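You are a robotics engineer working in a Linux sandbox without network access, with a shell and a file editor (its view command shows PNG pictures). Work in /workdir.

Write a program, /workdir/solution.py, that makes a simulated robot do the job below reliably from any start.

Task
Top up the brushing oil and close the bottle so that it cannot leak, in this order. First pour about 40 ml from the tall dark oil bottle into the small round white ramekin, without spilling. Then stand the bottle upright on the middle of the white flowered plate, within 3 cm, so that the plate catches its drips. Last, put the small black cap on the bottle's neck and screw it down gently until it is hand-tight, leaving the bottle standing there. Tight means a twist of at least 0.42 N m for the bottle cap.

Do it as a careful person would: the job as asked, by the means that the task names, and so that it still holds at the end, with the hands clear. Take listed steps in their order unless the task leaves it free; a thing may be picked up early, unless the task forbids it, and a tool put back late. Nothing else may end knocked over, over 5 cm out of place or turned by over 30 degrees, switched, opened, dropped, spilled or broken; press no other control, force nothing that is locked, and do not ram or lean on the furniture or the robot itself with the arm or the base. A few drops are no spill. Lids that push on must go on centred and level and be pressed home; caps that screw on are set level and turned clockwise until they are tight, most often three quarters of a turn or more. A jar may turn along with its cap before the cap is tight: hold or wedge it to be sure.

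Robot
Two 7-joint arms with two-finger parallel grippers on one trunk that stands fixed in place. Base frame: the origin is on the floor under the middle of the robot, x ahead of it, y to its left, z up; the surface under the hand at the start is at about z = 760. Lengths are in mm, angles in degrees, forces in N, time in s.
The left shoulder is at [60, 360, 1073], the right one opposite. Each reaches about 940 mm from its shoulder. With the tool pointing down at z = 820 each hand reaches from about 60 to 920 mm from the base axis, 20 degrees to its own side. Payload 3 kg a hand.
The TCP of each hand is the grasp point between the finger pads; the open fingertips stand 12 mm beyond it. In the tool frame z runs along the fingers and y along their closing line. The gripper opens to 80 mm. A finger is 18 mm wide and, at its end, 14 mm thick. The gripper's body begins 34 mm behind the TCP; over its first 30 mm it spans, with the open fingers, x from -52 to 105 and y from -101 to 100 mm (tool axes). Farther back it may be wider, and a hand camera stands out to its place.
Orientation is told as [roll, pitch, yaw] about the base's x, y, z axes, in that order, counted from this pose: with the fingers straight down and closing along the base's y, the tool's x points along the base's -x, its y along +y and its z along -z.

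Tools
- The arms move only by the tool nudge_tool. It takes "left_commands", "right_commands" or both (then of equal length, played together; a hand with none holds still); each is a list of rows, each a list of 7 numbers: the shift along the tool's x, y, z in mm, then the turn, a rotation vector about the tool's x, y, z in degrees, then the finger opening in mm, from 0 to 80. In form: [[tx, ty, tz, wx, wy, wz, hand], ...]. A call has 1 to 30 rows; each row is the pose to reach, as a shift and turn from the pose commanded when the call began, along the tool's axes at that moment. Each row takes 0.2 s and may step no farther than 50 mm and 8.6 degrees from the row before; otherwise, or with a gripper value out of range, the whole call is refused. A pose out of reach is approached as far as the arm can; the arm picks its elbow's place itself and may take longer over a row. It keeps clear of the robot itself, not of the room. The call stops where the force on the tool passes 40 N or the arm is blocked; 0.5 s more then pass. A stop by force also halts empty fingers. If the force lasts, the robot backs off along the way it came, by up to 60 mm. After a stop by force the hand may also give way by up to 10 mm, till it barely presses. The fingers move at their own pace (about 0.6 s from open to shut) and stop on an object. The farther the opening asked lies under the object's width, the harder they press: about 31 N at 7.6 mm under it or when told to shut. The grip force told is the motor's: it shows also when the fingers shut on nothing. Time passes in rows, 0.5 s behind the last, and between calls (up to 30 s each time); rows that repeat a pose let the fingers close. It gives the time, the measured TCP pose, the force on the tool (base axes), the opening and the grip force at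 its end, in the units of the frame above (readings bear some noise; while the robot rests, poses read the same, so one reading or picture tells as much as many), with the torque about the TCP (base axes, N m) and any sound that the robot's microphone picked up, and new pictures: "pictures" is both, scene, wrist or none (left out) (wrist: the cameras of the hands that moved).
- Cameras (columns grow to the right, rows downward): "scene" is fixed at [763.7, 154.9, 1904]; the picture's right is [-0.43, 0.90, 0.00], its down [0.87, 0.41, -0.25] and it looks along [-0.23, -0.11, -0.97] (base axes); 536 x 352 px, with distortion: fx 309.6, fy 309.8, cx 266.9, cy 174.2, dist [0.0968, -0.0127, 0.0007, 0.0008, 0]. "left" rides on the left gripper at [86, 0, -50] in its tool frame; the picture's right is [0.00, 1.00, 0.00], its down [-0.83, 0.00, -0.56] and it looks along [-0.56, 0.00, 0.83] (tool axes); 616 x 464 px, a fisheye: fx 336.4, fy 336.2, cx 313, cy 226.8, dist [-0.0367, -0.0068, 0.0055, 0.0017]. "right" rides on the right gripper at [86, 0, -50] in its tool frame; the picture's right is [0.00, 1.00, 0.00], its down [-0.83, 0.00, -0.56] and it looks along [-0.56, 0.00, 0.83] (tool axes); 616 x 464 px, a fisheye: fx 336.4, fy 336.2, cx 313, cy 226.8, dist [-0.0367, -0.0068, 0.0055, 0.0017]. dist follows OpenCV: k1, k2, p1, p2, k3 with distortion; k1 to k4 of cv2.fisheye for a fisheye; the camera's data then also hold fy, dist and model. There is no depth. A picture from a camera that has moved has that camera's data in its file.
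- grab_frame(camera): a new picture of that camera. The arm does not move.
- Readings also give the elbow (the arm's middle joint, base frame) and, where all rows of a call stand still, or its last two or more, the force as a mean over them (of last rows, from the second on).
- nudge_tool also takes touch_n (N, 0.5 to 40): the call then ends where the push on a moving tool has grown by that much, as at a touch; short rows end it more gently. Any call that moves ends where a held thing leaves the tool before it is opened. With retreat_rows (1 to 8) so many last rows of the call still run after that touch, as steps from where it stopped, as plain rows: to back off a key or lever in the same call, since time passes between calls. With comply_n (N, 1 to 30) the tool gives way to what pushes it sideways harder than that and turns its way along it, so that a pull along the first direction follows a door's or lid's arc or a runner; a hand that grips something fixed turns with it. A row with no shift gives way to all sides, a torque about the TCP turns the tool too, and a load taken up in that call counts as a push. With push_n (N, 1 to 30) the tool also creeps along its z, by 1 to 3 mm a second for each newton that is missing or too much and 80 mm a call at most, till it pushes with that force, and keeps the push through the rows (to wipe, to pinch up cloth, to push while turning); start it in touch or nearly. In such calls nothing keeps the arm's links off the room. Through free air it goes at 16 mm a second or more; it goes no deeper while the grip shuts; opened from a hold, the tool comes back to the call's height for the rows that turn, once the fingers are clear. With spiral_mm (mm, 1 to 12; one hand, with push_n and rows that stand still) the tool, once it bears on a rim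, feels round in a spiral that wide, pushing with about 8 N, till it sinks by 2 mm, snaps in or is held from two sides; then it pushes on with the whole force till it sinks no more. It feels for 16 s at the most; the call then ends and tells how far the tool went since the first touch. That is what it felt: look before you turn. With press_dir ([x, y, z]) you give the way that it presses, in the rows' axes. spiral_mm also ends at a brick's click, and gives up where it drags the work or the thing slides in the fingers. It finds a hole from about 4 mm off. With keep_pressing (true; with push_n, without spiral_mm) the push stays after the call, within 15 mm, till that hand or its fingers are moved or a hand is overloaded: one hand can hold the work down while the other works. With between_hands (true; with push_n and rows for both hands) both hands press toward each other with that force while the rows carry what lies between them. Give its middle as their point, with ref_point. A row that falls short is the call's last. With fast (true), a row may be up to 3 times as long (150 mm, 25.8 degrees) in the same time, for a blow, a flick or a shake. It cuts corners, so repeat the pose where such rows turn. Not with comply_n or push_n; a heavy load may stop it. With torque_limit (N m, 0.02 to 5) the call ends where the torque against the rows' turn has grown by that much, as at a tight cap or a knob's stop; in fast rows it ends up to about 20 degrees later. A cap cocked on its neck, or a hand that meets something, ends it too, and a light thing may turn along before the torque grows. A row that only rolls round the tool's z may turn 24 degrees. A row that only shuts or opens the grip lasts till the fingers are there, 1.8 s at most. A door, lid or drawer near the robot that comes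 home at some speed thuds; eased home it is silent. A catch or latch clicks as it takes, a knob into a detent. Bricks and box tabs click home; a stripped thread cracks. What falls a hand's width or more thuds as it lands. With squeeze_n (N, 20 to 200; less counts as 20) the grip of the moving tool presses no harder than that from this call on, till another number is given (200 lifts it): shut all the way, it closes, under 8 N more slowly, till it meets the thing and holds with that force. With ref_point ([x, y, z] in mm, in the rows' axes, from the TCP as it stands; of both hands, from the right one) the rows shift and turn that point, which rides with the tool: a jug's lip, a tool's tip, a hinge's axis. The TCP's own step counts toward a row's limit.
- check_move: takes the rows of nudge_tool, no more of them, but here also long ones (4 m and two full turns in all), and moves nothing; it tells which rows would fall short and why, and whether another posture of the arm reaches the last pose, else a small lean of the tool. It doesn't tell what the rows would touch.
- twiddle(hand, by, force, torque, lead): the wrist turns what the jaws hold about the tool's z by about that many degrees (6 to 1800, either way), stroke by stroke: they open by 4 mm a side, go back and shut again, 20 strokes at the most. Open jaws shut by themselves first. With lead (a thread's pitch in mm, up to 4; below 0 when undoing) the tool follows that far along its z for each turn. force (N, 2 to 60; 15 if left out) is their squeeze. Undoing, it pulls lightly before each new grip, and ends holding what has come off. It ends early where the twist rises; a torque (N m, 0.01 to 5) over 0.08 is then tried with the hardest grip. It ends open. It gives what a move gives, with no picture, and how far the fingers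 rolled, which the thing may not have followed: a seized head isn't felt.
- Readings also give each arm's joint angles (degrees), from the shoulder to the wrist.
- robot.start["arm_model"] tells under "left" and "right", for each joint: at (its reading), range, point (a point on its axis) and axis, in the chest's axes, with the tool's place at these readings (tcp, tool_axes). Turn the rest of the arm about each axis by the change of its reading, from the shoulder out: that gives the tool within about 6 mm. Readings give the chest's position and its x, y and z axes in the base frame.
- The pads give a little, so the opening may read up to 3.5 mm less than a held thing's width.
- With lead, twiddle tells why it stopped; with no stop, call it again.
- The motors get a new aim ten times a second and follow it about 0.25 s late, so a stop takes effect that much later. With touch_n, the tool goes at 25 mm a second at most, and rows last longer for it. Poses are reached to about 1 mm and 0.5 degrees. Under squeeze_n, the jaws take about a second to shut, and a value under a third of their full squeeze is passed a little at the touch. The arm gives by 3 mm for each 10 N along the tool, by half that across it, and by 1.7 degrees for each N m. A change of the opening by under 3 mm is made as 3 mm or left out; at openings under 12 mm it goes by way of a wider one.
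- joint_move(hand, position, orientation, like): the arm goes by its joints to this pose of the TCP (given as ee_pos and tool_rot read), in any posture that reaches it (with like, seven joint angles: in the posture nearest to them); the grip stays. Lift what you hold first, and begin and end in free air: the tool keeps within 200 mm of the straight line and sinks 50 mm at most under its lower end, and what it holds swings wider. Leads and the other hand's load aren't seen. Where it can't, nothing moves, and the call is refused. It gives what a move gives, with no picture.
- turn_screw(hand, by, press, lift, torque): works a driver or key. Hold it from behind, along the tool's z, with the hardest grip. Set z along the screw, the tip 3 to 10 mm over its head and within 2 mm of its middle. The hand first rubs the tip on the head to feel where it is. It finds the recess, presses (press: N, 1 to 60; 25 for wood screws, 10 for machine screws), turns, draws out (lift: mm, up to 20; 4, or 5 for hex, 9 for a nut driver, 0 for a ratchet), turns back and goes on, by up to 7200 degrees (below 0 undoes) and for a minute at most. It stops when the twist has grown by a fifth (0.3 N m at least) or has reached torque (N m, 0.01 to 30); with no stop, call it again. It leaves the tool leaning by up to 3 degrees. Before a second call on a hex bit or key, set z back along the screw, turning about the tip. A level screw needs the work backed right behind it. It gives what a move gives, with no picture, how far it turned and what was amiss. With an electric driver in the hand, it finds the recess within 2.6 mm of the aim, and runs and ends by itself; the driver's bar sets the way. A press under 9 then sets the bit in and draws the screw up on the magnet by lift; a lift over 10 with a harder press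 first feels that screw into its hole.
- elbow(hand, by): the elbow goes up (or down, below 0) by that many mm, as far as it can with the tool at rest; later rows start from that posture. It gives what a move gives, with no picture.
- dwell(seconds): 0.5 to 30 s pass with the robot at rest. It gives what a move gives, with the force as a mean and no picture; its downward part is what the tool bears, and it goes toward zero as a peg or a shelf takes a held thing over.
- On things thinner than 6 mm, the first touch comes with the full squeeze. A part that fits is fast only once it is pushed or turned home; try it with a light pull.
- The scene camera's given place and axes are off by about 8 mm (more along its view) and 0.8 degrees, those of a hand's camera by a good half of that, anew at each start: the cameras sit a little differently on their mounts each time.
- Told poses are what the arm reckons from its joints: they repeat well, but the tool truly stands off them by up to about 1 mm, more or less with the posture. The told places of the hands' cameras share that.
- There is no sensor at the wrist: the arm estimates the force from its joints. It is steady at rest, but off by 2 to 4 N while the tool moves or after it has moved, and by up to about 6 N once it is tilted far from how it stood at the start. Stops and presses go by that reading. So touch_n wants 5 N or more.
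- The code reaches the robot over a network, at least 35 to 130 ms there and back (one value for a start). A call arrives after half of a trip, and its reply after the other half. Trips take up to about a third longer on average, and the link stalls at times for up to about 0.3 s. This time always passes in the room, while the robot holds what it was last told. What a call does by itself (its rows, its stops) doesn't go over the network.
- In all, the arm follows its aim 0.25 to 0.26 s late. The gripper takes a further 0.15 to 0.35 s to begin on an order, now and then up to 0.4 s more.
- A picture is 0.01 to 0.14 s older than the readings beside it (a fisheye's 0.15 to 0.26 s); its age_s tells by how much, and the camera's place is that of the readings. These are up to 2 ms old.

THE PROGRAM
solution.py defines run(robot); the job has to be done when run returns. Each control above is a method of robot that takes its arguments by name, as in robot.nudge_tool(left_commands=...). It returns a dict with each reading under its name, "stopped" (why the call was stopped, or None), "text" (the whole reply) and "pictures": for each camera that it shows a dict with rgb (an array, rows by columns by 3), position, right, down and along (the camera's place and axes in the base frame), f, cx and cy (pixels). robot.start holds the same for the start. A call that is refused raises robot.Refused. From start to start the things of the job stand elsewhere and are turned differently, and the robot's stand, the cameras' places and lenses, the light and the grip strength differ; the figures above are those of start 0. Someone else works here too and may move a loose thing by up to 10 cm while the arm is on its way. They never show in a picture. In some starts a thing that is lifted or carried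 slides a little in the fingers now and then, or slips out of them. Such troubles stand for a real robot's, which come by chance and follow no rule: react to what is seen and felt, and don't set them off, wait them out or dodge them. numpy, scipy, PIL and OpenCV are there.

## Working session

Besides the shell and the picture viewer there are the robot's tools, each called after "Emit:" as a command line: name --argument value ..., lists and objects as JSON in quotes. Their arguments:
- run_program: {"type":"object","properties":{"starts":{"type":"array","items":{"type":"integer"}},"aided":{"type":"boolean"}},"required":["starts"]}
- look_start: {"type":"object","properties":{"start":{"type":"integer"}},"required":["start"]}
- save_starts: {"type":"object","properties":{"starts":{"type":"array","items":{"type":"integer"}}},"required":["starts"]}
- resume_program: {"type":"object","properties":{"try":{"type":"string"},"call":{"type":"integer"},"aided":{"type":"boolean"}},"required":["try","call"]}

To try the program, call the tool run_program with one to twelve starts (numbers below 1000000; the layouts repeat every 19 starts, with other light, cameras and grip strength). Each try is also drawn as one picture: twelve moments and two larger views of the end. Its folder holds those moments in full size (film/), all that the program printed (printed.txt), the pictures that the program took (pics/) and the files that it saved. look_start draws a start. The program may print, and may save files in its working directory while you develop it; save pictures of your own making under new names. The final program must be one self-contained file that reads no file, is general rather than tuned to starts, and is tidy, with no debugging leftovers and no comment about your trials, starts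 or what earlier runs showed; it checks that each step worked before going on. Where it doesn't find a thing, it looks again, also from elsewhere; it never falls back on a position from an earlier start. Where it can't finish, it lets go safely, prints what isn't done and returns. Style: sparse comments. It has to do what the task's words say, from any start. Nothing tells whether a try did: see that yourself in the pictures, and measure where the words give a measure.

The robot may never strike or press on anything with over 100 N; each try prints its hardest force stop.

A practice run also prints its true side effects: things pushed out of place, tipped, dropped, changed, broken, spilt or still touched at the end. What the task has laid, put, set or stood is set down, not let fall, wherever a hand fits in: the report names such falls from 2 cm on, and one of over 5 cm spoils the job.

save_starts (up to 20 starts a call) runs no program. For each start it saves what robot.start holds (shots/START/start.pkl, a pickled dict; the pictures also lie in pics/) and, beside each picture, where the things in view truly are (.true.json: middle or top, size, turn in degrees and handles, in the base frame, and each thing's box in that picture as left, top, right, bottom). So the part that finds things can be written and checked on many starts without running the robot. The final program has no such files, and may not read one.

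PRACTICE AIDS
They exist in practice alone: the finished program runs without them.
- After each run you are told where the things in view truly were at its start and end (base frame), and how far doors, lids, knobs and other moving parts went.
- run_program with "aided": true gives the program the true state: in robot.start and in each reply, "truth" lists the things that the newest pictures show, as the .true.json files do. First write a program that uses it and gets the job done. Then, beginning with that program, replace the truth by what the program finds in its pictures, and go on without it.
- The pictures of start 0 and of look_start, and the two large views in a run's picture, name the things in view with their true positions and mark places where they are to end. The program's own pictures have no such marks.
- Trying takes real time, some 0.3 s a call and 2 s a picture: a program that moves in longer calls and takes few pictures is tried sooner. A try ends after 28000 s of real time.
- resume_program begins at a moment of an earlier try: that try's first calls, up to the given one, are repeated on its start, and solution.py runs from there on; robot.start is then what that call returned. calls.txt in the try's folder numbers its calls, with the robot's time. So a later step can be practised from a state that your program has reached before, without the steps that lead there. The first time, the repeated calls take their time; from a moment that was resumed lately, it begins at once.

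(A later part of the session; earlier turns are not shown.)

```bash
cd /workdir && ls && wc -l src/*.py && cat dev/build.sh && cat dev/ed.py && cat src/g_job.py
```

```text
__pycache__
bak
dev
pics
runs
shots
solution.py
src
start0
tmp
  107 src/a_head.py
  178 src/b_view.py
  217 src/c_find.py
  144 src/d_arm.py
  248 src/e_rig.py
  162 src/f_routes.py
  784 src/g_job.py
 1840 total
cd /workdir
if [ "$1" = final ]; then cat src/*.py | grep -v '^ *print("  ' > solution.py; else cat src/*.py dev/logger.py > solution.py; fi
python3 -m py_compile solution.py && wc -l solution.py

def sub(f,a,b,n=1):
    s=open(f).read(); assert s.count(a)>=1,(f,a); assert n==0 or s.count(a)==n,(f,a,s.count(a)); open(f,'w').write(s.replace(a,b))
def between(f,a,b,new):
    s=open(f).read(); i=s.index(a); j=s.index(b,i) if b else len(s); open(f,'w').write(s[:i]+new+s[j:])
A,B,C,D,E,F,G=['src/'+n for n in 'a_head.py b_view.py c_find.py d_arm.py e_rig.py f_routes.py g_job.py'.split()]
# ---------------------------------------------------------------- the job

PORTION_ML = 40.0
TIGHT_NM = 0.6
THREAD_LEAD, LEAST_TURN = 3.6, 160.0
BOTTLE_WIDTH, CAP_WIDTH, CAP_OPENING = 58.0, 32.5, 54.0
TOURS = {"left": [((520, 200, 1220), 0, 25), ((740, 270, 1200), -85, 5), ((520, 300, 1170), -35, -15)],
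         "right": [((440, -330, 1220), 0, 25), ((700, -380, 1200), 75, 5), ((430, -430, 1150), 40, -15)]}
FITTERS = {"plate": fit_round(PLATE), "ramekin": fit_round(RIM), "cap": fit_cap}
FINDERS = {"bottle": find_bottle, "plate": find_plate, "ramekin": find_ramekin, "cap": find_cap}


class Gauge:
    """Reads what was added to the ramekin off its far wall, from a camera that stands still."""

    RADIUS, HEIGHTS = 38.0, np.arange(4, 40, 0.2)

    def __init__(self, view, ramekin):
        angles = bearing(ramekin - view.place) + np.arange(-66, 67, 2.0)
        self.wall = ring(ramekin, self.RADIUS, angles)[:, None] + self.HEIGHTS[:, None] * UP
        self.levels = [self.HEIGHTS[np.argmax(np.median(self._rises(view), axis=0) * (self.HEIGHTS < 33))]]

    def _rises(self, view):
        blue = view.look_up(cv2.GaussianBlur(view.rgb[..., 2], (0, 0), 0.7), self.wall)[0]
        return ndimage.gaussian_filter1d(blue, 3, axis=1, order=1)

    def added(self, view):
        """Goes by the strips of wall that look most alike, which leaves out glints, the stream and the bottle."""
        near = abs(self.HEIGHTS - self.levels[-1] - 1.5) < 5.5
        strips = unit(self._rises(view)[:, near])
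        typical = np.median(strips, axis=0)
        for left_out in (50, 40):
            likeness = strips @ typical
            typical = strips[likeness >= np.percentile(likeness, left_out)].mean(0)
        self.levels.append(np.average(self.HEIGHTS[near], weights=np.maximum(typical - 0.4 * typical.max(), 1e-9)))
        return (self.levels[-1] - np.mean(self.levels[1:7])) * np.pi * self.RADIUS ** 2 / 1000


class Job:
    def __init__(self, robot):
        self.rig = Rig(robot)
        self.places, self.origins, self.holds, self.gauges, self.bumps = {}, {}, {}, {}, []
        self.rig.clutter = Clutter(self.rig.first_views.values(), self.places)
        self.bottle_yaw, self.cap_top, self.poured, self.screwed = 0.0, UP, 0.0, 0.0
        self.surveyed = self.cap_barred = self.capped = self.tight = False
        self.carrier, self.capper, self.state, self.lookout = "right", None, None, None

    @property
    def helper(self):
        return OTHER[self.carrier]

    def steps_left(self):
        steps = [("look over the table", self.survey, self.surveyed),
                 ("pour the oil", self.pour, self.poured > PORTION_ML - 4),
                 ("stand the bottle on the plate", self.stand_on_plate, self.off_centre() < 20),
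                 ("screw the cap on", self.close_bottle, self.tight)]
        return [(name, step) for name, step, done in steps if not done]

    def off_centre(self):
        known = {"bottle", "plate"} <= self.places.keys()
        return norm((self.places["bottle"] - self.places["plate"])[:2]) if known else np.inf

    # Looking

    def survey(self):
        rig = self.rig
        seen = {hand: [rig.first_views[hand]] for hand in HANDS}
        for hand in HANDS:
            for p, yaw, pitch in TOURS[hand]:
                rig.glide(hand, [(np.array(p, float), downward(yaw, pitch))], step=45, swing=8, rest=3)
                seen[hand].append(rig.look(hand))
        views = seen["left"] + seen["right"]
        corners = {hand: agreed_corners(seen[hand]) for hand in HANDS}
        fits = []
        for _ in range(3):
            fit_mounts(rig.mounts, corners, [fit for fit in fits if fit])
            fits = [self.note(name, FINDERS[name](views)) for name in ("bottle", "plate", "ramekin")]
        self.note("cap", find_cap(views))
        self.note("mill", find_mill(views, self.places.get("bottle", np.zeros(3))))
        rig.clutter, self.surveyed = Clutter(views, self.places), True
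        if {"bottle", "plate", "cap"} <= self.places.keys():
            self.free_cap()

    def note(self, name, fit):
        if fit and name == "cap":
            axis, view = fit.R[:, 2], min((edges[0] for edges in fit.edges), key=lambda view: norm(view.place - fit.p))
            upturned = axis @ self.cap_top < -0.3 or axis[2] > 0.9 and looks_hollow(view, fit.p)
            self.cap_top = -axis if upturned else axis
            self.stands(name, fit.p + CAP_HEIGHT / 2 * axis, fit.R)
        elif fit:
            self.stands(name, fit.p, fit.R)
        print("  note", name, fit and (fit.x, round(fit.support, 2), fit.count))
        return fit

    def stands(self, name, p, R):
        on_plate = name in ("bottle", "cap") and "plate" in self.places and norm((p - self.places["plate"])[:2]) < 70
        self.places[name] = at_height(p, TABLE + PLATE_FLOOR * on_plate)
        if name == "bottle":
            self.bottle_yaw = bearing(R[:, 0])

    def refind(self, name, views):
        """Looks for a thing where it was, then round there."""
        p = self.places[name]
        if name == "bottle":
            fit, lead = Fit(BOTTLE, views, standing(p[2], self.bottle_yaw), p[:2], [20, 20]), 0.22
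        else:
            fit, lead = FITTERS[name](views, p), 0.1
        if fit.support < 0.75 or fit.count < 25:
            found = FINDERS[name](views, around(p, 130))
            if fit.support < 0.6 or fit.count < 25 or found and found.support > fit.support + lead:
                fit = found
        return self.note(name, fit)

    def search(self, name):
        """Looks the table over patch by patch, nearest to the thing's last place first."""
        patches = np.array([(x, y, TABLE) for x in (780, 400) for y in (150, -100, -350)])
        for patch in patches[np.argsort(norm(patches - self.places.get(name, patches[0])))]:
            with suppress(Unfinished):
                lookouts = Lookouts(self.rig, self.helper, ring(patch, 170, range(0, 360, 45)), (20, 40), (430, 560))
                self.watch(lookouts, from_aside(self.rig.random.uniform(0, 360), 0))
                if self.note(name, FINDERS[name]([self.rig.look(self.helper)], around(patch, 260))):
                    return
        raise Unfinished(f"the {name} was not found")

    def know(self, *names):
        for name in names:
            if name not in self.places:
                self.search(name)

    def balls(self, hand):
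        return self.rig.balls(hand, self.holds.get(hand, STEADY).balls)

    def swept(self, path):
        hold = self.holds.get(self.carrier, at_bottle(140, shape=BOTTLE_BALLS))
        return self.balls(self.carrier)[None] if path is None else self.rig.arms[self.carrier].balls(path, hold.balls)

    def make_way(self, path):
        self.rig.park(self.helper, self.balls(self.carrier), self.swept(path).reshape(-1, 4))

    def watch(self, lookouts, liking=np.zeros_like, path=None):
        """Brings the helper to its best lookout, out of the way of the carrier's coming path."""
        self.lookout = lookouts, liking, path
        self.rig.settle(self.helper, lookouts.q, lookouts.costs(self.swept(path), liking), self.balls(self.carrier))

    def watch_bottle(self, foot, heading, path=None):
        axis = foot + np.arange(0, BOTTLE_HEIGHT + BOTTLE_LIFT, 30.0)[:, None] * UP
        points = np.r_[axis, ring(foot, 100, range(0, 360, 45))]
        self.watch(Lookouts(self.rig, self.helper, points, (45, 58), (400, 480)), from_aside(heading, 90), path)

    def views(self, first=None):
        """The helper's picture and, as long as more are asked for, pictures from two other sides."""
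        yield (view := first or self.rig.look(self.helper))
        for _ in range(2):
            self.lookout[0].shun(view.place)
            self.watch(*self.lookout)
            yield (view := self.rig.look(self.helper))

    def observe(self, measure, view=None):
        return next(filter(None, map(measure, self.views(view))), None)

    def has_moved(self, name, slack, view=None):
        before = self.places[name]
        if not self.observe(lambda view: self.refind(name, [view]), view):
            self.search(name)
            return True
        return norm(self.places[name] - before) > slack

    # Holding and letting go

    def holding(self, hand):
        width = self.rig.width(hand)
        return -5 < width - BOTTLE_WIDTH < 12 if hand == self.carrier else abs(width - CAP_WIDTH) < 3.5

    def lift_off(self, name, hand, hold):
        self.holds[hand], self.origins[name] = hold, self.places.pop(name)

    def release(self, hand):
        self.rig.grip(hand, 80 if hand == self.carrier else CAP_OPENING)
        self.holds.pop(hand, None)

    def set_down(self, name, hand, lowest=TABLE - 12):
        """Lowers what the hand holds until it bears on something, and lets go."""
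        rig, hold = self.rig, self.holds[hand]
        foot, force, step = (MIDDLE, 9, 2.0) if name == "bottle" else (0, 6, 1.3)
        if self.holding(hand):
            height = hold.thing(*rig.pose(hand))[0][2] - foot - lowest
            rig.shift(hand, -height * UP, step=step, rest=0, touch_n=force)
            print("  set down", name, str(rig.now["stopped"])[:90], hold.thing(*rig.pose(hand))[0])
        self.stands(name, *hold.thing(*rig.pose(hand)))
        self.release(hand)

    def put_back(self, name, hand):
        rig, hold, origin = self.rig, self.holds[hand], self.origins[name]
        state = hold.state(*rig.pose(hand))
        spots, routes = ((origin, self.places["plate"]), bottle_over) if name == "bottle" else ((origin,), cap_onto)
        over = not state[4] and any(norm((state[:3] - spot)[:2]) < 25 for spot in spots)
        if self.holding(hand) and not over:
            plan = self.plan_from(hand, state, [Leg(routes(origin), hold, others=self.balls(OTHER[hand]))])
            rig.carry(hand, hold, plan.routes[0][:3], step=22, swing=4.5)
        if self.holding(hand) and name == "cap":
            rig.shift(hand, min(TABLE + 70 - rig.pose(hand)[0][2], 0) * UP)
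        self.set_down(name, hand)

    def withdraw(self, hand):
        """Takes an empty hand out from among the things."""
        p, R = self.rig.aims[hand]
        if abs(R[2, 2]) < 0.3 and norm((p - self.places.get("bottle", p))[:2]) < 60:
            self.rig.glide(hand, [(p + up * UP - back * toward(bearing(R[:, 2])), R) for up, back in WAY_OUT], step=20)
        elif self.rig.clutter.gap(np.r_[p, 0][None, None])[0] < 60:
            self.rig.shift(hand, 90 * UP, step=20)

    def let_go(self):
        """Puts down whatever is held, and takes both hands out from among the things."""
        for name, hand in (("cap", self.helper), ("bottle", self.carrier)):
            for _ in range(3):
                with suppress(Unfinished):
                    if hand in self.holds and name not in self.places:
                        self.put_back(name, hand)
                    if not self.rig.openings[hand]:
                        self.release(hand)
                    self.withdraw(hand)
                    break
                with suppress(Unfinished):
                    self.rig.park(OTHER[hand], self.balls(hand))
        if self.holds:
            raise Unfinished("what is held could not be put down")

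    def plan_from(self, hand, state, legs):
        """Plans the first two legs, with an eye to as many of the later ones as can be had."""
        for count in range(max(len(legs), 2), 1, -1):
            if plan := self.rig.plan(hand, [(0.0, self.rig.joints(hand), state)], legs[:count]):
                print("  plan", count, len(legs), round(plan.cost, 2), plan.routes[0][-1])
                return plan
        raise Unfinished(f"there is no free way for the {hand} hand")

    # Taking the bottle

    def plate_legs(self, _hand, hold):
        return standing_legs(self.places["plate"] + PLATE_FLOOR * UP, hold)

    def gauge_lookouts(self, hand):
        ramekin = self.places["ramekin"]
        points = np.r_[ring(ramekin + 20 * UP, Gauge.RADIUS, range(0, 360, 20)), ring(ramekin + 110 * UP, 80, range(0, 360, 60))]
        if hand not in self.gauges or norm(self.gauges[hand].points[0] - points[0]) > 10:
            self.gauges[hand] = Lookouts(self.rig, hand, points, (40, 52), (210, 260, 320))
        return self.gauges[hand]

    def pour_legs(self, hand, hold):
        def watchable(path):
            swept = self.rig.arms[hand].balls(path[-5::2], hold.balls)
            azimuth = bearing(swept[-1, -1] - swept[-1, -2])
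            return self.gauge_lookouts(OTHER[hand]).costs(swept, from_aside(azimuth, 105)).min(initial=HOPELESS)

        return [Leg(to_ramekin(self.rig.clutter), hold, ["bottle"], judge=watchable),
                Leg(tilt_back(self.rig.clutter), hold, ["bottle"]), *self.plate_legs(hand, hold)]

    def grasps(self, holds, later_legs):
        """Ways to take the bottle, as (hand, hold, plan), best first; squarely on two faces if that can be had."""
        rig, options = self.rig, []
        for skew in (0, 13, -13, 24, -24):
            for hand, (hold, price), quarter in itertools.product(HANDS, holds, range(0, 360, 90)):
                way = approach(upright(self.places["bottle"] + MIDDLE * UP, wrap(self.bottle_yaw + quarter + skew)))
                if abs(wrap(way[0][3] - bearing(way[0][:3] - rig.arms[hand].shoulder))) < 135:
                    legs = [Leg(lambda _: [(way, price)], hold, ["bottle"]), *later_legs(hand, hold)]
                    if plan := rig.plan(hand, rig.starts(hand, way[:1], hold, 200), legs):
                        options.append((hand, hold, plan))
            if options:
                return sorted(options, key=lambda option: option[2].cost)
        raise Unfinished("no hand can get at the bottle")

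    def take_bottle(self, choose_grasp, grasp=None):
        rig = self.rig
        for _ in range(5):
            self.let_go()
            (hand, hold, plan), grasp = grasp or choose_grasp(), None
            if hand == self.helper:
                self.make_way(None)
            self.carrier, planned, yaw = hand, plan.routes[0][-1], self.bottle_yaw
            print("  grasp", hand, hold.offset[2] + MIDDLE, planned, round(plan.cost, 2))
< truncated lines 308-520 >
...400 * toward(0))[:, :2]) / 400
        lean = np.degrees(np.arcsin(-hold.R[0, 2]))

        def routes(state):
            top = self.cap_top @ hold.thing(*hold.tool(state))[1]
            tips = [0] if abs(top[2]) > 0.5 else [tip for tip in CAP_LEANS - lean if (turn("y", tip) @ top)[2] > 0.83]
            costs = prices + norm((spots - state[:3])[:, :2]) / 800
            for tip, i in itertools.product(tips, np.argsort(costs)[:3]):
                spot = spots[i] + at_cap(lean + tip).offset - turn("y", tip) @ hold.offset
                for route, price in cap_ways(state, spot, (70, 200, OVER_NECK, MEETING[2] - TABLE), tip):
                    yield route, price + costs[i]
        return [Leg(routes, hold, ["cap"], others)]

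    def hand_over_legs(self, hand, hold, others):
        return [Leg(cap_held_out(hand), hold, ["cap"], others)]

    def drawing_legs(self, _hand, hold, others):
        return [Leg(cap_drawn(self.rig.clutter), hold, ["cap"], others)]

    def steadying_grasp(self):
        """The grasp on the bottle that leaves the other hand the best way with the cap, and the cost of both."""
        unhindered = {hand: self.plan_cap(OTHER[hand], self.neck_legs)[0] for hand in HANDS}
        grasps = self.grasps([(STEADY, 0.0)], no_legs)
        best, least = grasps[0], HOPELESS
        for hand, hold, plan in sorted(grasps, key=lambda grasp: grasp[2].cost + unhindered[grasp[0]]):
            if plan.cost + unhindered[hand] + 1 < least:
                cost = plan.cost + self.plan_cap(OTHER[hand], self.neck_legs, self.rig.arms[hand].balls(plan.joints)[0])[0]
                print("  steady option", hand, plan.state[3], round(plan.cost, 2), round(unhindered[hand], 2), round(cost, 2))
                if cost < least:
                    best, least = (hand, hold, plan), cost
        return best, least

    def spot_cap(self):
        self.know("cap")
        for _ in range(3):
            points = np.concatenate([ring(self.places["cap"], radius, range(0, 360, 45)) for radius in (20, 100)])
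            self.watch(Lookouts(self.rig, self.helper, points, (15, 35), (260, 340, 430, 560)))
            view = self.rig.look(self.helper)
            self.rig.clutter.carve([view])
            if not self.has_moved("cap", 80, view):
                break

    def sink(self, hold, state, opening):
        """Lowers the helper's empty hand. A pose in which it meets something is not tried again."""
        rig, hand = self.rig, self.helper
        if rig.carry(hand, hold, [state], step=5, opening=opening, touch_n=14):
            print("  bump", rig.now["stopped"])
            self.bumps.append(rig.pose(hand))
            rig.shift(hand, 110 * UP, step=15)
            raise Halted("the hand met something on its way to the cap")

    def reach_cap(self, later_legs):
        """Brings the helper's open fingers round the cap. Gives the hold and the cap's route from there."""
        rig, hand, way_up = self.rig, self.helper, round(self.cap_top[2])
        for _ in range(5):
            _, hold, plan = self.plan_cap(hand, later_legs, self.balls(self.carrier))
            self.cap_barred = not plan
            if not plan:
                raise Unfinished("the cap is out of reach")
            rig.reach(hand, plan.paths[0][:1], self.balls(self.carrier))
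            above, planned = plan.routes[0]
            print("  cap plan", hand, round(plan.cost, 2), hold.offset, above, plan.state, self.cap_top)
            for height in (90, 35, 0):
                seen = self.capped or self.refind("cap", [rig.look(hand)])
                skew = min(wrap(self.cap_yaws() - planned[3]), key=abs)
                if not seen or norm(self.places["cap"] - planned[:3]) > 12 or abs(skew) > 12 or round(self.cap_top[2]) != way_up:
                    break
                state = upright(self.places["cap"] + height * UP, planned[3] + skew)
                self.sink(hold, state, CAP_OPENING)
            else:
                return hold, [state, *plan.routes[1][1:]]
            rig.carry(hand, hold, [above], step=20)
            if not seen:
                self.spot_cap()
            if round(self.cap_top[2]) != way_up:
                raise Unfinished("the cap lies another way up than it seemed")
        raise Unfinished("the cap did not stay put")

    def fetch_cap(self, later_legs):
        hold, route = self.reach_cap(later_legs)
        self.rig.grip(self.helper, 0)
        self.lift_off("cap", self.helper, hold)
        return self.carry_cap(route)

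    def carry_cap(self, route):
        """Brings the cap just over the route's end, and gives that end."""
        hand, hold = self.helper, self.holds[self.helper]
        if self.holding(hand):
            with suppress(Halted):
                self.rig.carry(hand, hold, [*route[:-1], raised(route[-1], SEAT_DEPTH + 14)], swing=8)
                if self.holding(hand):
                    self.cap_top = hold.tool(route[-1])[1] @ hold.tool(route[0])[1].T @ self.cap_top
                    return route[-1]
        self.cap_top = UP
        raise Unfinished("the cap's way was barred" if self.holding(hand) else "the cap slipped from the fingers")

    def hand_cap_over(self):
        """The free hand takes the cap from its other end, with the fingers crosswise. Gives its route from there."""
        rig, giver, taker, hold = self.rig, self.helper, self.carrier, at_cap(0)
        end, axes = self.holds[giver].thing(*rig.pose(giver))
        inward = np.r_[80 * axes[:, 2], 0, 0, 0]
        tcp = end + (CAP_HEIGHT - hold.offset[2]) * axes[:, 2]
        befores = [hold.state(tcp, axes @ turn("z", quarter)) - inward for quarter in (90, -90)]
        leg = Leg(lambda state: [([state, state + inward], 0.0)], hold, others=self.balls(giver))
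        plan = rig.plan(taker, rig.starts(taker, befores, hold, 150), [leg, *self.aside_legs(taker, hold, NO_BALLS)])
        print("  hand over", plan and (round(plan.cost, 2), plan.routes[0][-1], plan.state))
        rig.reach(taker, plan.paths[0][:1] if plan else [], self.balls(giver))
        rig.carry(taker, hold, plan.routes[0], step=10, opening=CAP_OPENING)
        rig.grip(taker, 0)
        self.release(giver)
        self.carrier, self.holds[taker] = giver, hold
        rig.shift(giver, inward[:3], step=15)
        rig.park(giver, self.balls(taker), rig.arms[taker].balls(plan.paths[1]).reshape(-1, 4))
        return plan.routes[1]

    def best_mover(self, legs, holds=CAP_HOLDS):
        return min((self.plan_cap(hand, legs, holds=holds)[0], hand) for hand in HANDS)

    def call_on(self, legs, holds=CAP_HOLDS):
        """Makes the hand that is best for this the helper, and tells whether there is one."""
        cost, hand = self.best_mover(legs, holds)
        if cost < HOPELESS:
            self.carrier = OTHER[hand]
            self.rig.park(self.carrier, self.balls(hand), np.r_[MEETING, 200][None])
        return cost < HOPELESS

    def draw_cap_out(self):
        """Draws a hemmed-in cap into the open, under a fingertip."""
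        rig, hand = self.rig, self.helper
        _, hold, plan = self.plan_cap(hand, self.drawing_legs, self.balls(self.carrier), TIP_HOLDS)
        rig.reach(hand, plan.paths[0][:1] if plan else [], self.balls(self.carrier))
        start, end, above = plan.routes[1]
        print("  draw", hand, round(plan.cost, 2), hold.offset, start, end)
        self.sink(hold, raised(start, 25), 80)
        rig.shift(hand, -36 * UP, step=1.3, rest=0, touch_n=6)
        rig.shift(hand, (end - start)[:3], step=4, push_n=7, press_dir=(-UP @ rig.aims[hand][1]).tolist())
        rig.carry(hand, hold, [above], step=20)
        self.stands("cap", end, None)

    def move_cap_aside(self):
        legs = self.hand_over_legs if self.cap_top[2] < -0.5 else self.aside_legs
        for attempt in range(2):
            if attempt:
                self.move_bottle_aside()
            if self.call_on(legs):
                self.lay_cap_aside(legs)
                return self.spot_cap()
            if self.call_on(self.drawing_legs, TIP_HOLDS):
                self.draw_cap_out()
                return self.spot_cap()
        raise Unfinished("the cap is out of reach")

    def lay_cap_aside(self, legs):
        """An upturned cap is righted on the way, by passing from hand to hand."""
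        state = self.fetch_cap(legs)
        if legs == self.hand_over_legs:
            state = self.carry_cap(self.hand_cap_over())
        self.set_down("cap", self.helper, state[2] - 12)
        self.withdraw(self.helper)

    def hindrance(self, bottle):
        """How hard the cap would be to pick up with the bottle standing there."""
        home, self.places["bottle"] = self.places["bottle"], bottle
        cost = self.best_mover(no_legs)[0]
        self.places["bottle"] = home
        return cost

    def free_cap(self):
        """Moves the cap aside now if the bottle, once on the plate, would bar the way to it."""
        later = self.hindrance(self.places["plate"])
        print("  free cap", later)
        if later > 1.2 and self.hindrance(self.places["bottle"]) < later - 0.2:
            self.move_cap_aside()

    def move_bottle_aside(self):
        spots = self.rig.clutter.bare_spots(self.places["plate"])
        spots = spots[np.argsort(norm(spots - at_height(MEETING, TABLE)) - 0.5 * norm(spots - self.places["cap"]))]
        spot = next((spot for spot in spots if self.hindrance(spot) < 1.5), None)
        if spot is None:
            raise Unfinished("the cap is out of reach")
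        self.pick_up_bottle(lambda _hand, hold: standing_legs(spot, hold))
        plan = self.plan_from(self.carrier, self.state, standing_legs(spot, self.holds[self.carrier]))
        self.make_way(plan.paths[0])
        self.move_bottle([*plan.routes[0], raised(plan.routes[1][-1], 45)])
        self.set_down("bottle", self.carrier)
        self.step_back()

    def seat_cap(self, seated):
        """Feels the cap onto the neck and lets go, so that it settles level."""
        rig, hand, hold = self.rig, self.helper, self.holds[self.helper]
        for ahead in (0, 4, -4):
            rig.carry(hand, hold, [raised(seated, SEAT_DEPTH + 10, ahead)], step=10)
            free = rig.force(hand)
            rig.shift(hand, -(SEAT_DEPTH + 16) * UP, step=1.5, rest=0, touch_n=6)
            touched = height = hold.thing(*rig.pose(hand))[0][2] - seated[2]
            if self.holding(hand) and touched > SEAT_DEPTH - 4:
                rig.shift(hand, 0.0, rest=4, push_n=8, spiral_mm=6, press_dir=(-UP @ rig.aims[hand][1]).tolist())
                height = hold.thing(*rig.pose(hand))[0][2] - seated[2]
            sunk, caught = max(SEAT_DEPTH, touched) - height > 4, norm((rig.force(hand) - free)[:2]) > 9
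            print("  seat", touched, height, rig.force(hand) - free, hold.thing(*rig.pose(hand))[0] - seated[:3])
            if sunk or caught or not self.holding(hand):
                self.release(hand)
                self.capped, self.screwed = True, 0.0
                return seated
        raise Unfinished("the cap would not go onto the neck")

    def start_thread(self, state):
        rig, hand, hold = self.rig, self.helper, at_cap(0)
        route = self.plan_from(hand, state, [Leg(first_turn, hold, ["cap"], self.balls(self.carrier))]).routes[0]
        rig.carry(hand, hold, route[:2], swing=8, opening=CAP_OPENING)
        rig.grip(hand, 0)
        if not self.holding(hand):
            self.capped, self.cap_top = False, UP
            self.stands("cap", *rig.pose(hand))
            raise Unfinished("the cap is not on the neck")
        before = rig.pose(hand)[1]
        rig.carry(hand, hold, route[1:], swing=8, push_n=6, torque_limit=0.35)
        self.screwed += to_rotvec(before.T @ rig.pose(hand)[1])[2]
        print("  first", rig.now["stopped"], self.screwed, rig.force(hand))

    def twiddle(self, by, torque):
        """Tells whether the twist rose to the torque."""
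        rig, hand = self.rig, self.helper
        stopped = rig.call("twiddle", hand, by=by, force=25, torque=torque, lead=THREAD_LEAD if by > 0 else -THREAD_LEAD)
        self.screwed += np.sign(by) * abs(rig.now.get("fingers rolled", 0.0))
        print("  twiddle", stopped, self.screwed, rig.pose(hand)[0])
        self.release(hand)
        return "torque asked" in (stopped or "")

    def screw_cap(self, state):
        """A twist that rises too soon means a cocked cap: it is backed off and started anew."""
        for torque in TIGHT_NM - np.array([0, 0.03, 0.06]):
            self.start_thread(state)
            firm = self.twiddle(540, torque)
            if firm and self.screwed > LEAST_TURN:
                self.tight = True
                return print(f"The cap is tight at {torque:.2f} N m after {self.screwed:.0f} degrees.")
            if firm:
                self.twiddle(-self.screwed - 45, torque)
                self.screwed = 0.0
            state = upright(self.seat(), at_cap(0).state(*self.rig.pose(self.helper))[3])
        raise Unfinished("the cap did not come tight")

    def ready_cap(self):
        """Gets the cap upright and within reach. Gives the grasp that steadies the bottle meanwhile."""
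        if not self.capped:
            self.spot_cap()
        for moves in range(6):
            if self.cap_top[2] > 0.5:
                grasp, cost = self.steadying_grasp()
                if self.capped or cost < 3.5 + 2 * moves and not self.cap_barred:
                    return grasp
                self.capper = OTHER[grasp[0]]
            self.move_cap_aside()
            if self.off_centre() > 20:
                self.stand_on_plate()
                self.step_back()
        raise Unfinished("the cap could not be set upright")

    def close_bottle(self):
        self.step_back()
        self.take_bottle(lambda: self.steadying_grasp()[0], self.ready_cap())
        self.has_moved("plate", 0)
        if self.off_centre() > 20:
            raise Unfinished("the bottle is off the plate's middle")
        seated = self.reach_cap(self.neck_legs)[1][0] if self.capped else self.seat_cap(self.fetch_cap(self.neck_legs))
        self.screw_cap(seated)
        self.let_go()
        self.watch_bottle(self.places["bottle"], self.state[3])
        self.check_standing()

    def step_back(self):
        with suppress(Unfinished):
            self.let_go()
        for hand in (self.helper, self.carrier):
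            with suppress(Unfinished):
                if hand not in self.holds:
                    self.rig.park(hand, self.balls(OTHER[hand]))


def run(robot):
    job = Job(robot)
    for _ in range(14):
        if not job.steps_left():
            break
        name, step = job.steps_left()[0]
        try:
            step()
        except Unfinished as setback:
            print(f"Setback in the step '{name}': {setback}.")
            job.step_back()
    job.step_back()
    print(f"Not done: {'; '.join(name for name, _ in job.steps_left())}." if job.steps_left() else "Done.")
```

```bash
cd /workdir && sed -n 255,525p src/g_job.py
```

```text
                Leg(tilt_back(self.rig.clutter), hold, ["bottle"]), *self.plate_legs(hand, hold)]

    def grasps(self, holds, later_legs):
        """Ways to take the bottle, as (hand, hold, plan), best first; squarely on two faces if that can be had."""
        rig, options = self.rig, []
        for skew in (0, 13, -13, 24, -24):
            for hand, (hold, price), quarter in itertools.product(HANDS, holds, range(0, 360, 90)):
                way = approach(upright(self.places["bottle"] + MIDDLE * UP, wrap(self.bottle_yaw + quarter + skew)))
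                if abs(wrap(way[0][3] - bearing(way[0][:3] - rig.arms[hand].shoulder))) < 135:
                    legs = [Leg(lambda _: [(way, price)], hold, ["bottle"]), *later_legs(hand, hold)]
                    if plan := rig.plan(hand, rig.starts(hand, way[:1], hold, 200), legs):
                        options.append((hand, hold, plan))
            if options:
                return sorted(options, key=lambda option: option[2].cost)
        raise Unfinished("no hand can get at the bottle")

    def take_bottle(self, choose_grasp, grasp=None):
        rig = self.rig
        for _ in range(5):
            self.let_go()
            (hand, hold, plan), grasp = grasp or choose_grasp(), None
            if hand == self.helper:
                self.make_way(None)
            self.carrier, planned, yaw = hand, plan.routes[0][-1], self.bottle_yaw
            print("  grasp", hand, hold.offset[2] + MIDDLE, planned, round(plan.cost, 2))
            self.watch_bottle(self.places["bottle"], planned[3], np.concatenate(plan.paths[:2]))
            rig.reach(hand, plan.paths[0][:1], self.balls(self.helper))
            behind = [plan.routes[0][0]]
            for step in range(1, 6):
                fit = self.refind("bottle", [rig.look(h) for h in (HANDS if step < 5 else [self.helper])])
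                state = upright(self.places["bottle"] + MIDDLE * UP, planned[3] + wrap(self.bottle_yaw - yaw, 90))
                if not fit or norm((state - planned)[:2]) > 9 or abs((state - planned)[3]) > 12:
                    break
                if step < 5:
                    behind.append(approach(state)[step])
                    rig.carry(hand, hold, behind[-1:], step=20, opening=80)
            else:
                rig.grip(hand, 0)
                if self.holding(hand):
                    self.holds[hand], self.state = hold, behind[-1]
                    middle, axes = hold.thing(*rig.pose(hand))
                    return self.stands("bottle", middle + axes[:, 0] * ((state[:3] - middle) @ axes[:, 0]), axes)
                self.release(hand)
            rig.carry(hand, hold, behind[::-1])
            self.size_up_bottle()
        raise Unfinished("the bottle could not be gripped")

    def size_up_bottle(self):
        """Finds the bottle anew; how it is turned shows only from several sides."""
        self.has_moved("bottle", 0)
        self.watch_bottle(self.places["bottle"], self.bottle_yaw)
        fit = fit_bottle([self.rig.look(self.carrier), *self.views()], self.places["bottle"])
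        self.note("bottle", fit.support > 0.5 and fit)

    def pick_up_bottle(self, later_legs):
        def legs(hand, hold):
            return [Leg(single((BOTTLE_LIFT, 0)), hold, ["bottle"]), *later_legs(hand, Hold(hold.offset, hold.R, BOTTLE_BALLS))]

        self.know("bottle", "ramekin", "plate")
        for _ in range(5):
            self.take_bottle(lambda: self.grasps(CARRY_HOLDS, legs)[0])
            hand, hold, standing_state = self.carrier, self.holds[self.carrier], self.state
            self.lift_off("bottle", hand, Hold(hold.offset, hold.R, BOTTLE_BALLS))
            with suppress(Halted):
                for height in (35, BOTTLE_LIFT):
                    self.move_bottle([raised(standing_state, height)], step=15)
                    if not self.check_bottle():
                        break
                else:
                    return
            self.let_go()
            self.has_moved("bottle", 0)
        raise Unfinished("the bottle kept slipping")

    def move_bottle(self, route, step=22, rest=2):
        self.rig.carry(self.carrier, self.holds[self.carrier], route, step=step, swing=4.5, rest=rest)
        self.state = np.array(route[-1])

    def fit_held(self, view, slides=range(0, 70, 14)):
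        """Finds how far the bottle has slid and swung in the fingers."""
        pose, hold = self.rig.pose(self.carrier), self.holds[self.carrier]
        axes, height, fits = hold.thing(*pose)[1], hold.offset[2] + MIDDLE, []

        def place(x):
            swung = axes @ turn("y", x[3])
            return pose[0] + swung @ [x[1], x[2], -x[0]], swung @ turn("z", x[4])

        for slid in slides:
            fits.append(Fit(BOTTLE, [view], place, [height + slid, 4, 0, 0, 0], [15, 5, 1.5, 4, 3], (12, 6, 3, 2)))
            if fits[-1].support > 0.85:
                break
        fit = max(fits, key=lambda fit: fit.support + 0.06 * (fit is fits[0]))
        print("  held", fit.x, [round(f.support, 2) for f in fits], fit.count)
        return fit if fit.support > 0.55 and fit.count > 40 else None

    def refit_hold(self, fit):
        hand, middle = self.carrier, fit.p + MIDDLE * fit.R[:, 2]
        self.holds[hand] = self.holds[hand].refitted(*self.rig.pose(hand), middle, fit.R @ turn("z", -fit.x[4]))

    def check_bottle(self, view=None):
        """Takes in how the bottle sits in the fingers, and tells whether it is held well."""
        fit = self.holding(self.carrier) and self.observe(self.fit_held, view)
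        if not fit:
            return False
        self.refit_hold(fit)
        return fit.x[0] < 158 and abs(np.degrees(np.arcsin(-self.holds[self.carrier].R[2, 2])) - 6) < 6

    # Pouring

    def pour(self):
        for _ in range(8):
            if self.poured > PORTION_ML - 4:
                return print(f"Poured {self.poured:.0f} ml.")
            if self.carrier not in self.holds:
                self.pick_up_bottle(self.pour_legs)
            plan = self.plan_from(self.carrier, self.state, self.pour_legs(self.carrier, self.holds[self.carrier]))
            azimuth, _, spin = plan.routes[0][-1][3:]
            self.make_way(plan.paths[0])
            self.move_bottle(plan.routes[0][:3])
            self.watch(self.gauge_lookouts(self.helper), from_aside(azimuth, 105), plan.paths[1][::-1])
            if self.has_moved("ramekin", 6):
                continue
            states = pour_states(self.rig.clutter, azimuth, spin)
            try:
                self.move_bottle(states[:1])
                self.check_bottle()
                if not self.has_moved("ramekin", 6):
                    self.trickle(states)
            finally:
                self.move_bottle([*states[POUR_TILTS < self.state[4]][::-1], above_ramekin(states)])
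        raise Unfinished(f"only {self.poured:.0f} ml were poured")

    def follow_slide(self, view):
        """Takes in a slide that has moved the bottle's mouth. Gives the bottle's tilt."""
        middle, axes = self.holds[self.carrier].thing(*self.rig.pose(self.carrier))
        fit = self.fit_held(view, [0])
        if fit and fit.support > 0.65 and norm(fit.p + BOTTLE_HEIGHT * fit.R[:, 2] - middle - MIDDLE * axes[:, 2]) > 8:
            self.refit_hold(fit)
            print("  slid")
            return np.degrees(np.arccos(fit.R[2, 2]))
        return self.state[4]

    def trickle(self, states):
        """Tips the bottle bit by bit, going by the rise of the oil. Ends early if the ramekin moves."""
        rig, ramekin, before = self.rig, self.places["ramekin"], self.poured
        gauge = Gauge(rig.look(self.helper), ramekin)

        def tip(tilt, rest=0):
            self.move_bottle([[np.interp(tilt, POUR_TILTS, column) for column in states.T]], rest=rest)
            view = rig.look(self.helper)
            rim = Fit(RIM, [view], standing(TABLE), ramekin[:2], [10, 10], (5, 3))
            if rim.support < 0.45 or norm(rim.p - ramekin) > 2:
                return None
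            self.poured = before + gauge.added(view)
            print("  tip", round(tilt, 2), rig.now["clock"], round(self.poured, 1), round(gauge.levels[-1], 2), round(rim.support, 2))
            return view

        tilt, readings = POUR_TILTS[0] + 2, []
        while view := tip(tilt):
            readings.append((rig.now["clock"], self.poured))
            (then, earlier), missing = readings[-3:][0], PORTION_ML - self.poured
            flow = (self.poured - earlier) / max(rig.now["clock"] - then, 1.0)
            if missing < 0.8 + 0.6 * flow:
                tip(tilt - 7, rest=10)
                return
            tilt = self.follow_slide(view)
            if self.poured - before < 1.5:
                tilt += np.interp(tilt, [72, 84], [1.8, 0.25 + 0.25 * missing / PORTION_ML])
            else:
                tilt += np.clip(0.1 * (np.clip(missing / 4, 2, 3.5) - flow), -0.5, 0.25)
            if tilt > POUR_TILTS[-1] or len(readings) > 200 or not self.holding(self.carrier):
                raise Unfinished(f"the bottle gave only {self.poured:.0f} ml")

    # Standing the bottle on the plate

    def bring_to_plate(self):
        for _ in range(6):
            plan = self.plan_from(self.carrier, self.state, self.plate_legs(self.carrier, self.holds[self.carrier]))
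            above = plan.routes[0][-1]
            self.make_way(plan.paths[0])
            self.move_bottle(plan.routes[0])
            self.watch_bottle(self.places["plate"], above[3], plan.paths[1])
            for height in (45, 12):
                view = self.rig.look(self.helper)
                self.check_bottle(view)
                if self.has_moved("plate", 8, view):
                    self.move_bottle([above])
                    break
                self.move_bottle([upright(self.places["plate"] + (PLATE_FLOOR + MIDDLE + height) * UP, above[3])], step=12)
            else:
                return self.set_down("bottle", self.carrier)
        raise Unfinished("the plate did not stay put")

    def check_standing(self):
        if not self.observe(lambda view: self.refind("bottle", [view])):
            self.places.pop("bottle")
            raise Unfinished("the bottle is not seen standing")
        print(f"The bottle stands {self.off_centre():.0f} mm from the plate's middle.")

    def stand_on_plate(self):
        if self.carrier not in self.holds:
            self.pick_up_bottle(self.plate_legs)
        self.bring_to_plate()
        self.let_go()
        self.check_standing()

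    # The cap

    def seat(self):
        return self.places["bottle"] + (BOTTLE_HEIGHT - SEAT_DEPTH) * UP

    def cap_yaws(self):
        """A lying cap is taken across its axis, a standing one any way round."""
        return np.arange(-180, 180, 10) if abs(self.cap_top[2]) > 0.5 else bearing(self.cap_top) + np.array([0, 180])

    def bumped(self, p, R):
        return any(norm((p - at)[:2]) < 15 and norm(to_rotvec(R.T @ axes)) < 25 for at, axes in self.bumps)

    def plan_cap(self, hand, later_legs, others=NO_BALLS, holds=CAP_HOLDS):
        """The best way for a hand to take the cap and go on with it, as (cost, hold, plan)."""
        rig, options = self.rig, [(HOPELESS, None, None)]
        if self.capped:
            self.places["cap"] = self.seat()
        above = [upright(self.places["cap"] + OVER_CAP * UP, yaw) for yaw in self.cap_yaws()]
        for hold, price in holds:
            starts = rig.starts(hand, above, hold, 220 // len(above))
            legs = [Leg(single((-OVER_CAP, 0)), hold, ["cap"], others), *later_legs(hand, hold, others)]
            if plan := rig.plan(hand, [start for start in starts if not self.bumped(*hold.tool(start[2]))], legs):
                options.append((plan.cost + price, hold, plan))
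        return min(options, key=lambda option: option[0])

    def neck_legs(self, _hand, hold, others):
        return [Leg(cap_onto(self.seat()), hold, ["cap"], others), Leg(first_turn, at_cap(0), ["cap"], others)]

    def aside_legs(self, hand, hold, others):
        """To bare table beside the plate. A lying cap is set down tipped, so that it settles upright."""
        spots = self.rig.clutter.bare_spots(self.places["plate"])
        prices = norm((spots - self.rig.arms[self.capper or hand].shoulder - 400 * toward(0))[:, :2]) / 400
        lean = np.degrees(np.arcsin(-hold.R[0, 2]))

        def routes(state):
            top = self.cap_top @ hold.thing(*hold.tool(state))[1]
            tips = [0] if abs(top[2]) > 0.5 else [tip for tip in CAP_LEANS - lean if (turn("y", tip) @ top)[2] > 0.83]
            costs = prices + norm((spots - state[:3])[:, :2]) / 800
            for tip, i in itertools.product(tips, np.argsort(costs)[:3]):
                spot = spots[i] + at_cap(lean + tip).offset - turn("y", tip) @ hold.offset
                for route, price in cap_ways(state, spot, (70, 200, OVER_NECK, MEETING[2] - TABLE), tip):
                    yield route, price + costs[i]
        return [Leg(routes, hold, ["cap"], others)]

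    def hand_over_legs(self, hand, hold, others):
        return [Leg(cap_held_out(hand), hold, ["cap"], others)]

    def drawing_legs(self, _hand, hold, others):
        return [Leg(cap_drawn(self.rig.clutter), hold, ["cap"], others)]

    def steadying_grasp(self):
        """The grasp on the bottle that leaves the other hand the best way with the cap, and the cost of both."""
        unhindered = {hand: self.plan_cap(OTHER[hand], self.neck_legs)[0] for hand in HANDS}
        grasps = self.grasps([(STEADY, 0.0)], no_legs)
        best, least = grasps[0], HOPELESS
        for hand, hold, plan in sorted(grasps, key=lambda grasp: grasp[2].cost + unhindered[grasp[0]]):
            if plan.cost + unhindered[hand] + 1 < least:
                cost = plan.cost + self.plan_cap(OTHER[hand], self.neck_legs, self.rig.arms[hand].balls(plan.joints)[0])[0]
                print("  steady option", hand, plan.state[3], round(plan.cost, 2), round(unhindered[hand], 2), round(cost, 2))
                if cost < least:
                    best, least = (hand, hold, plan), cost
        return best, least

    def spot_cap(self):
        self.know("cap")
```

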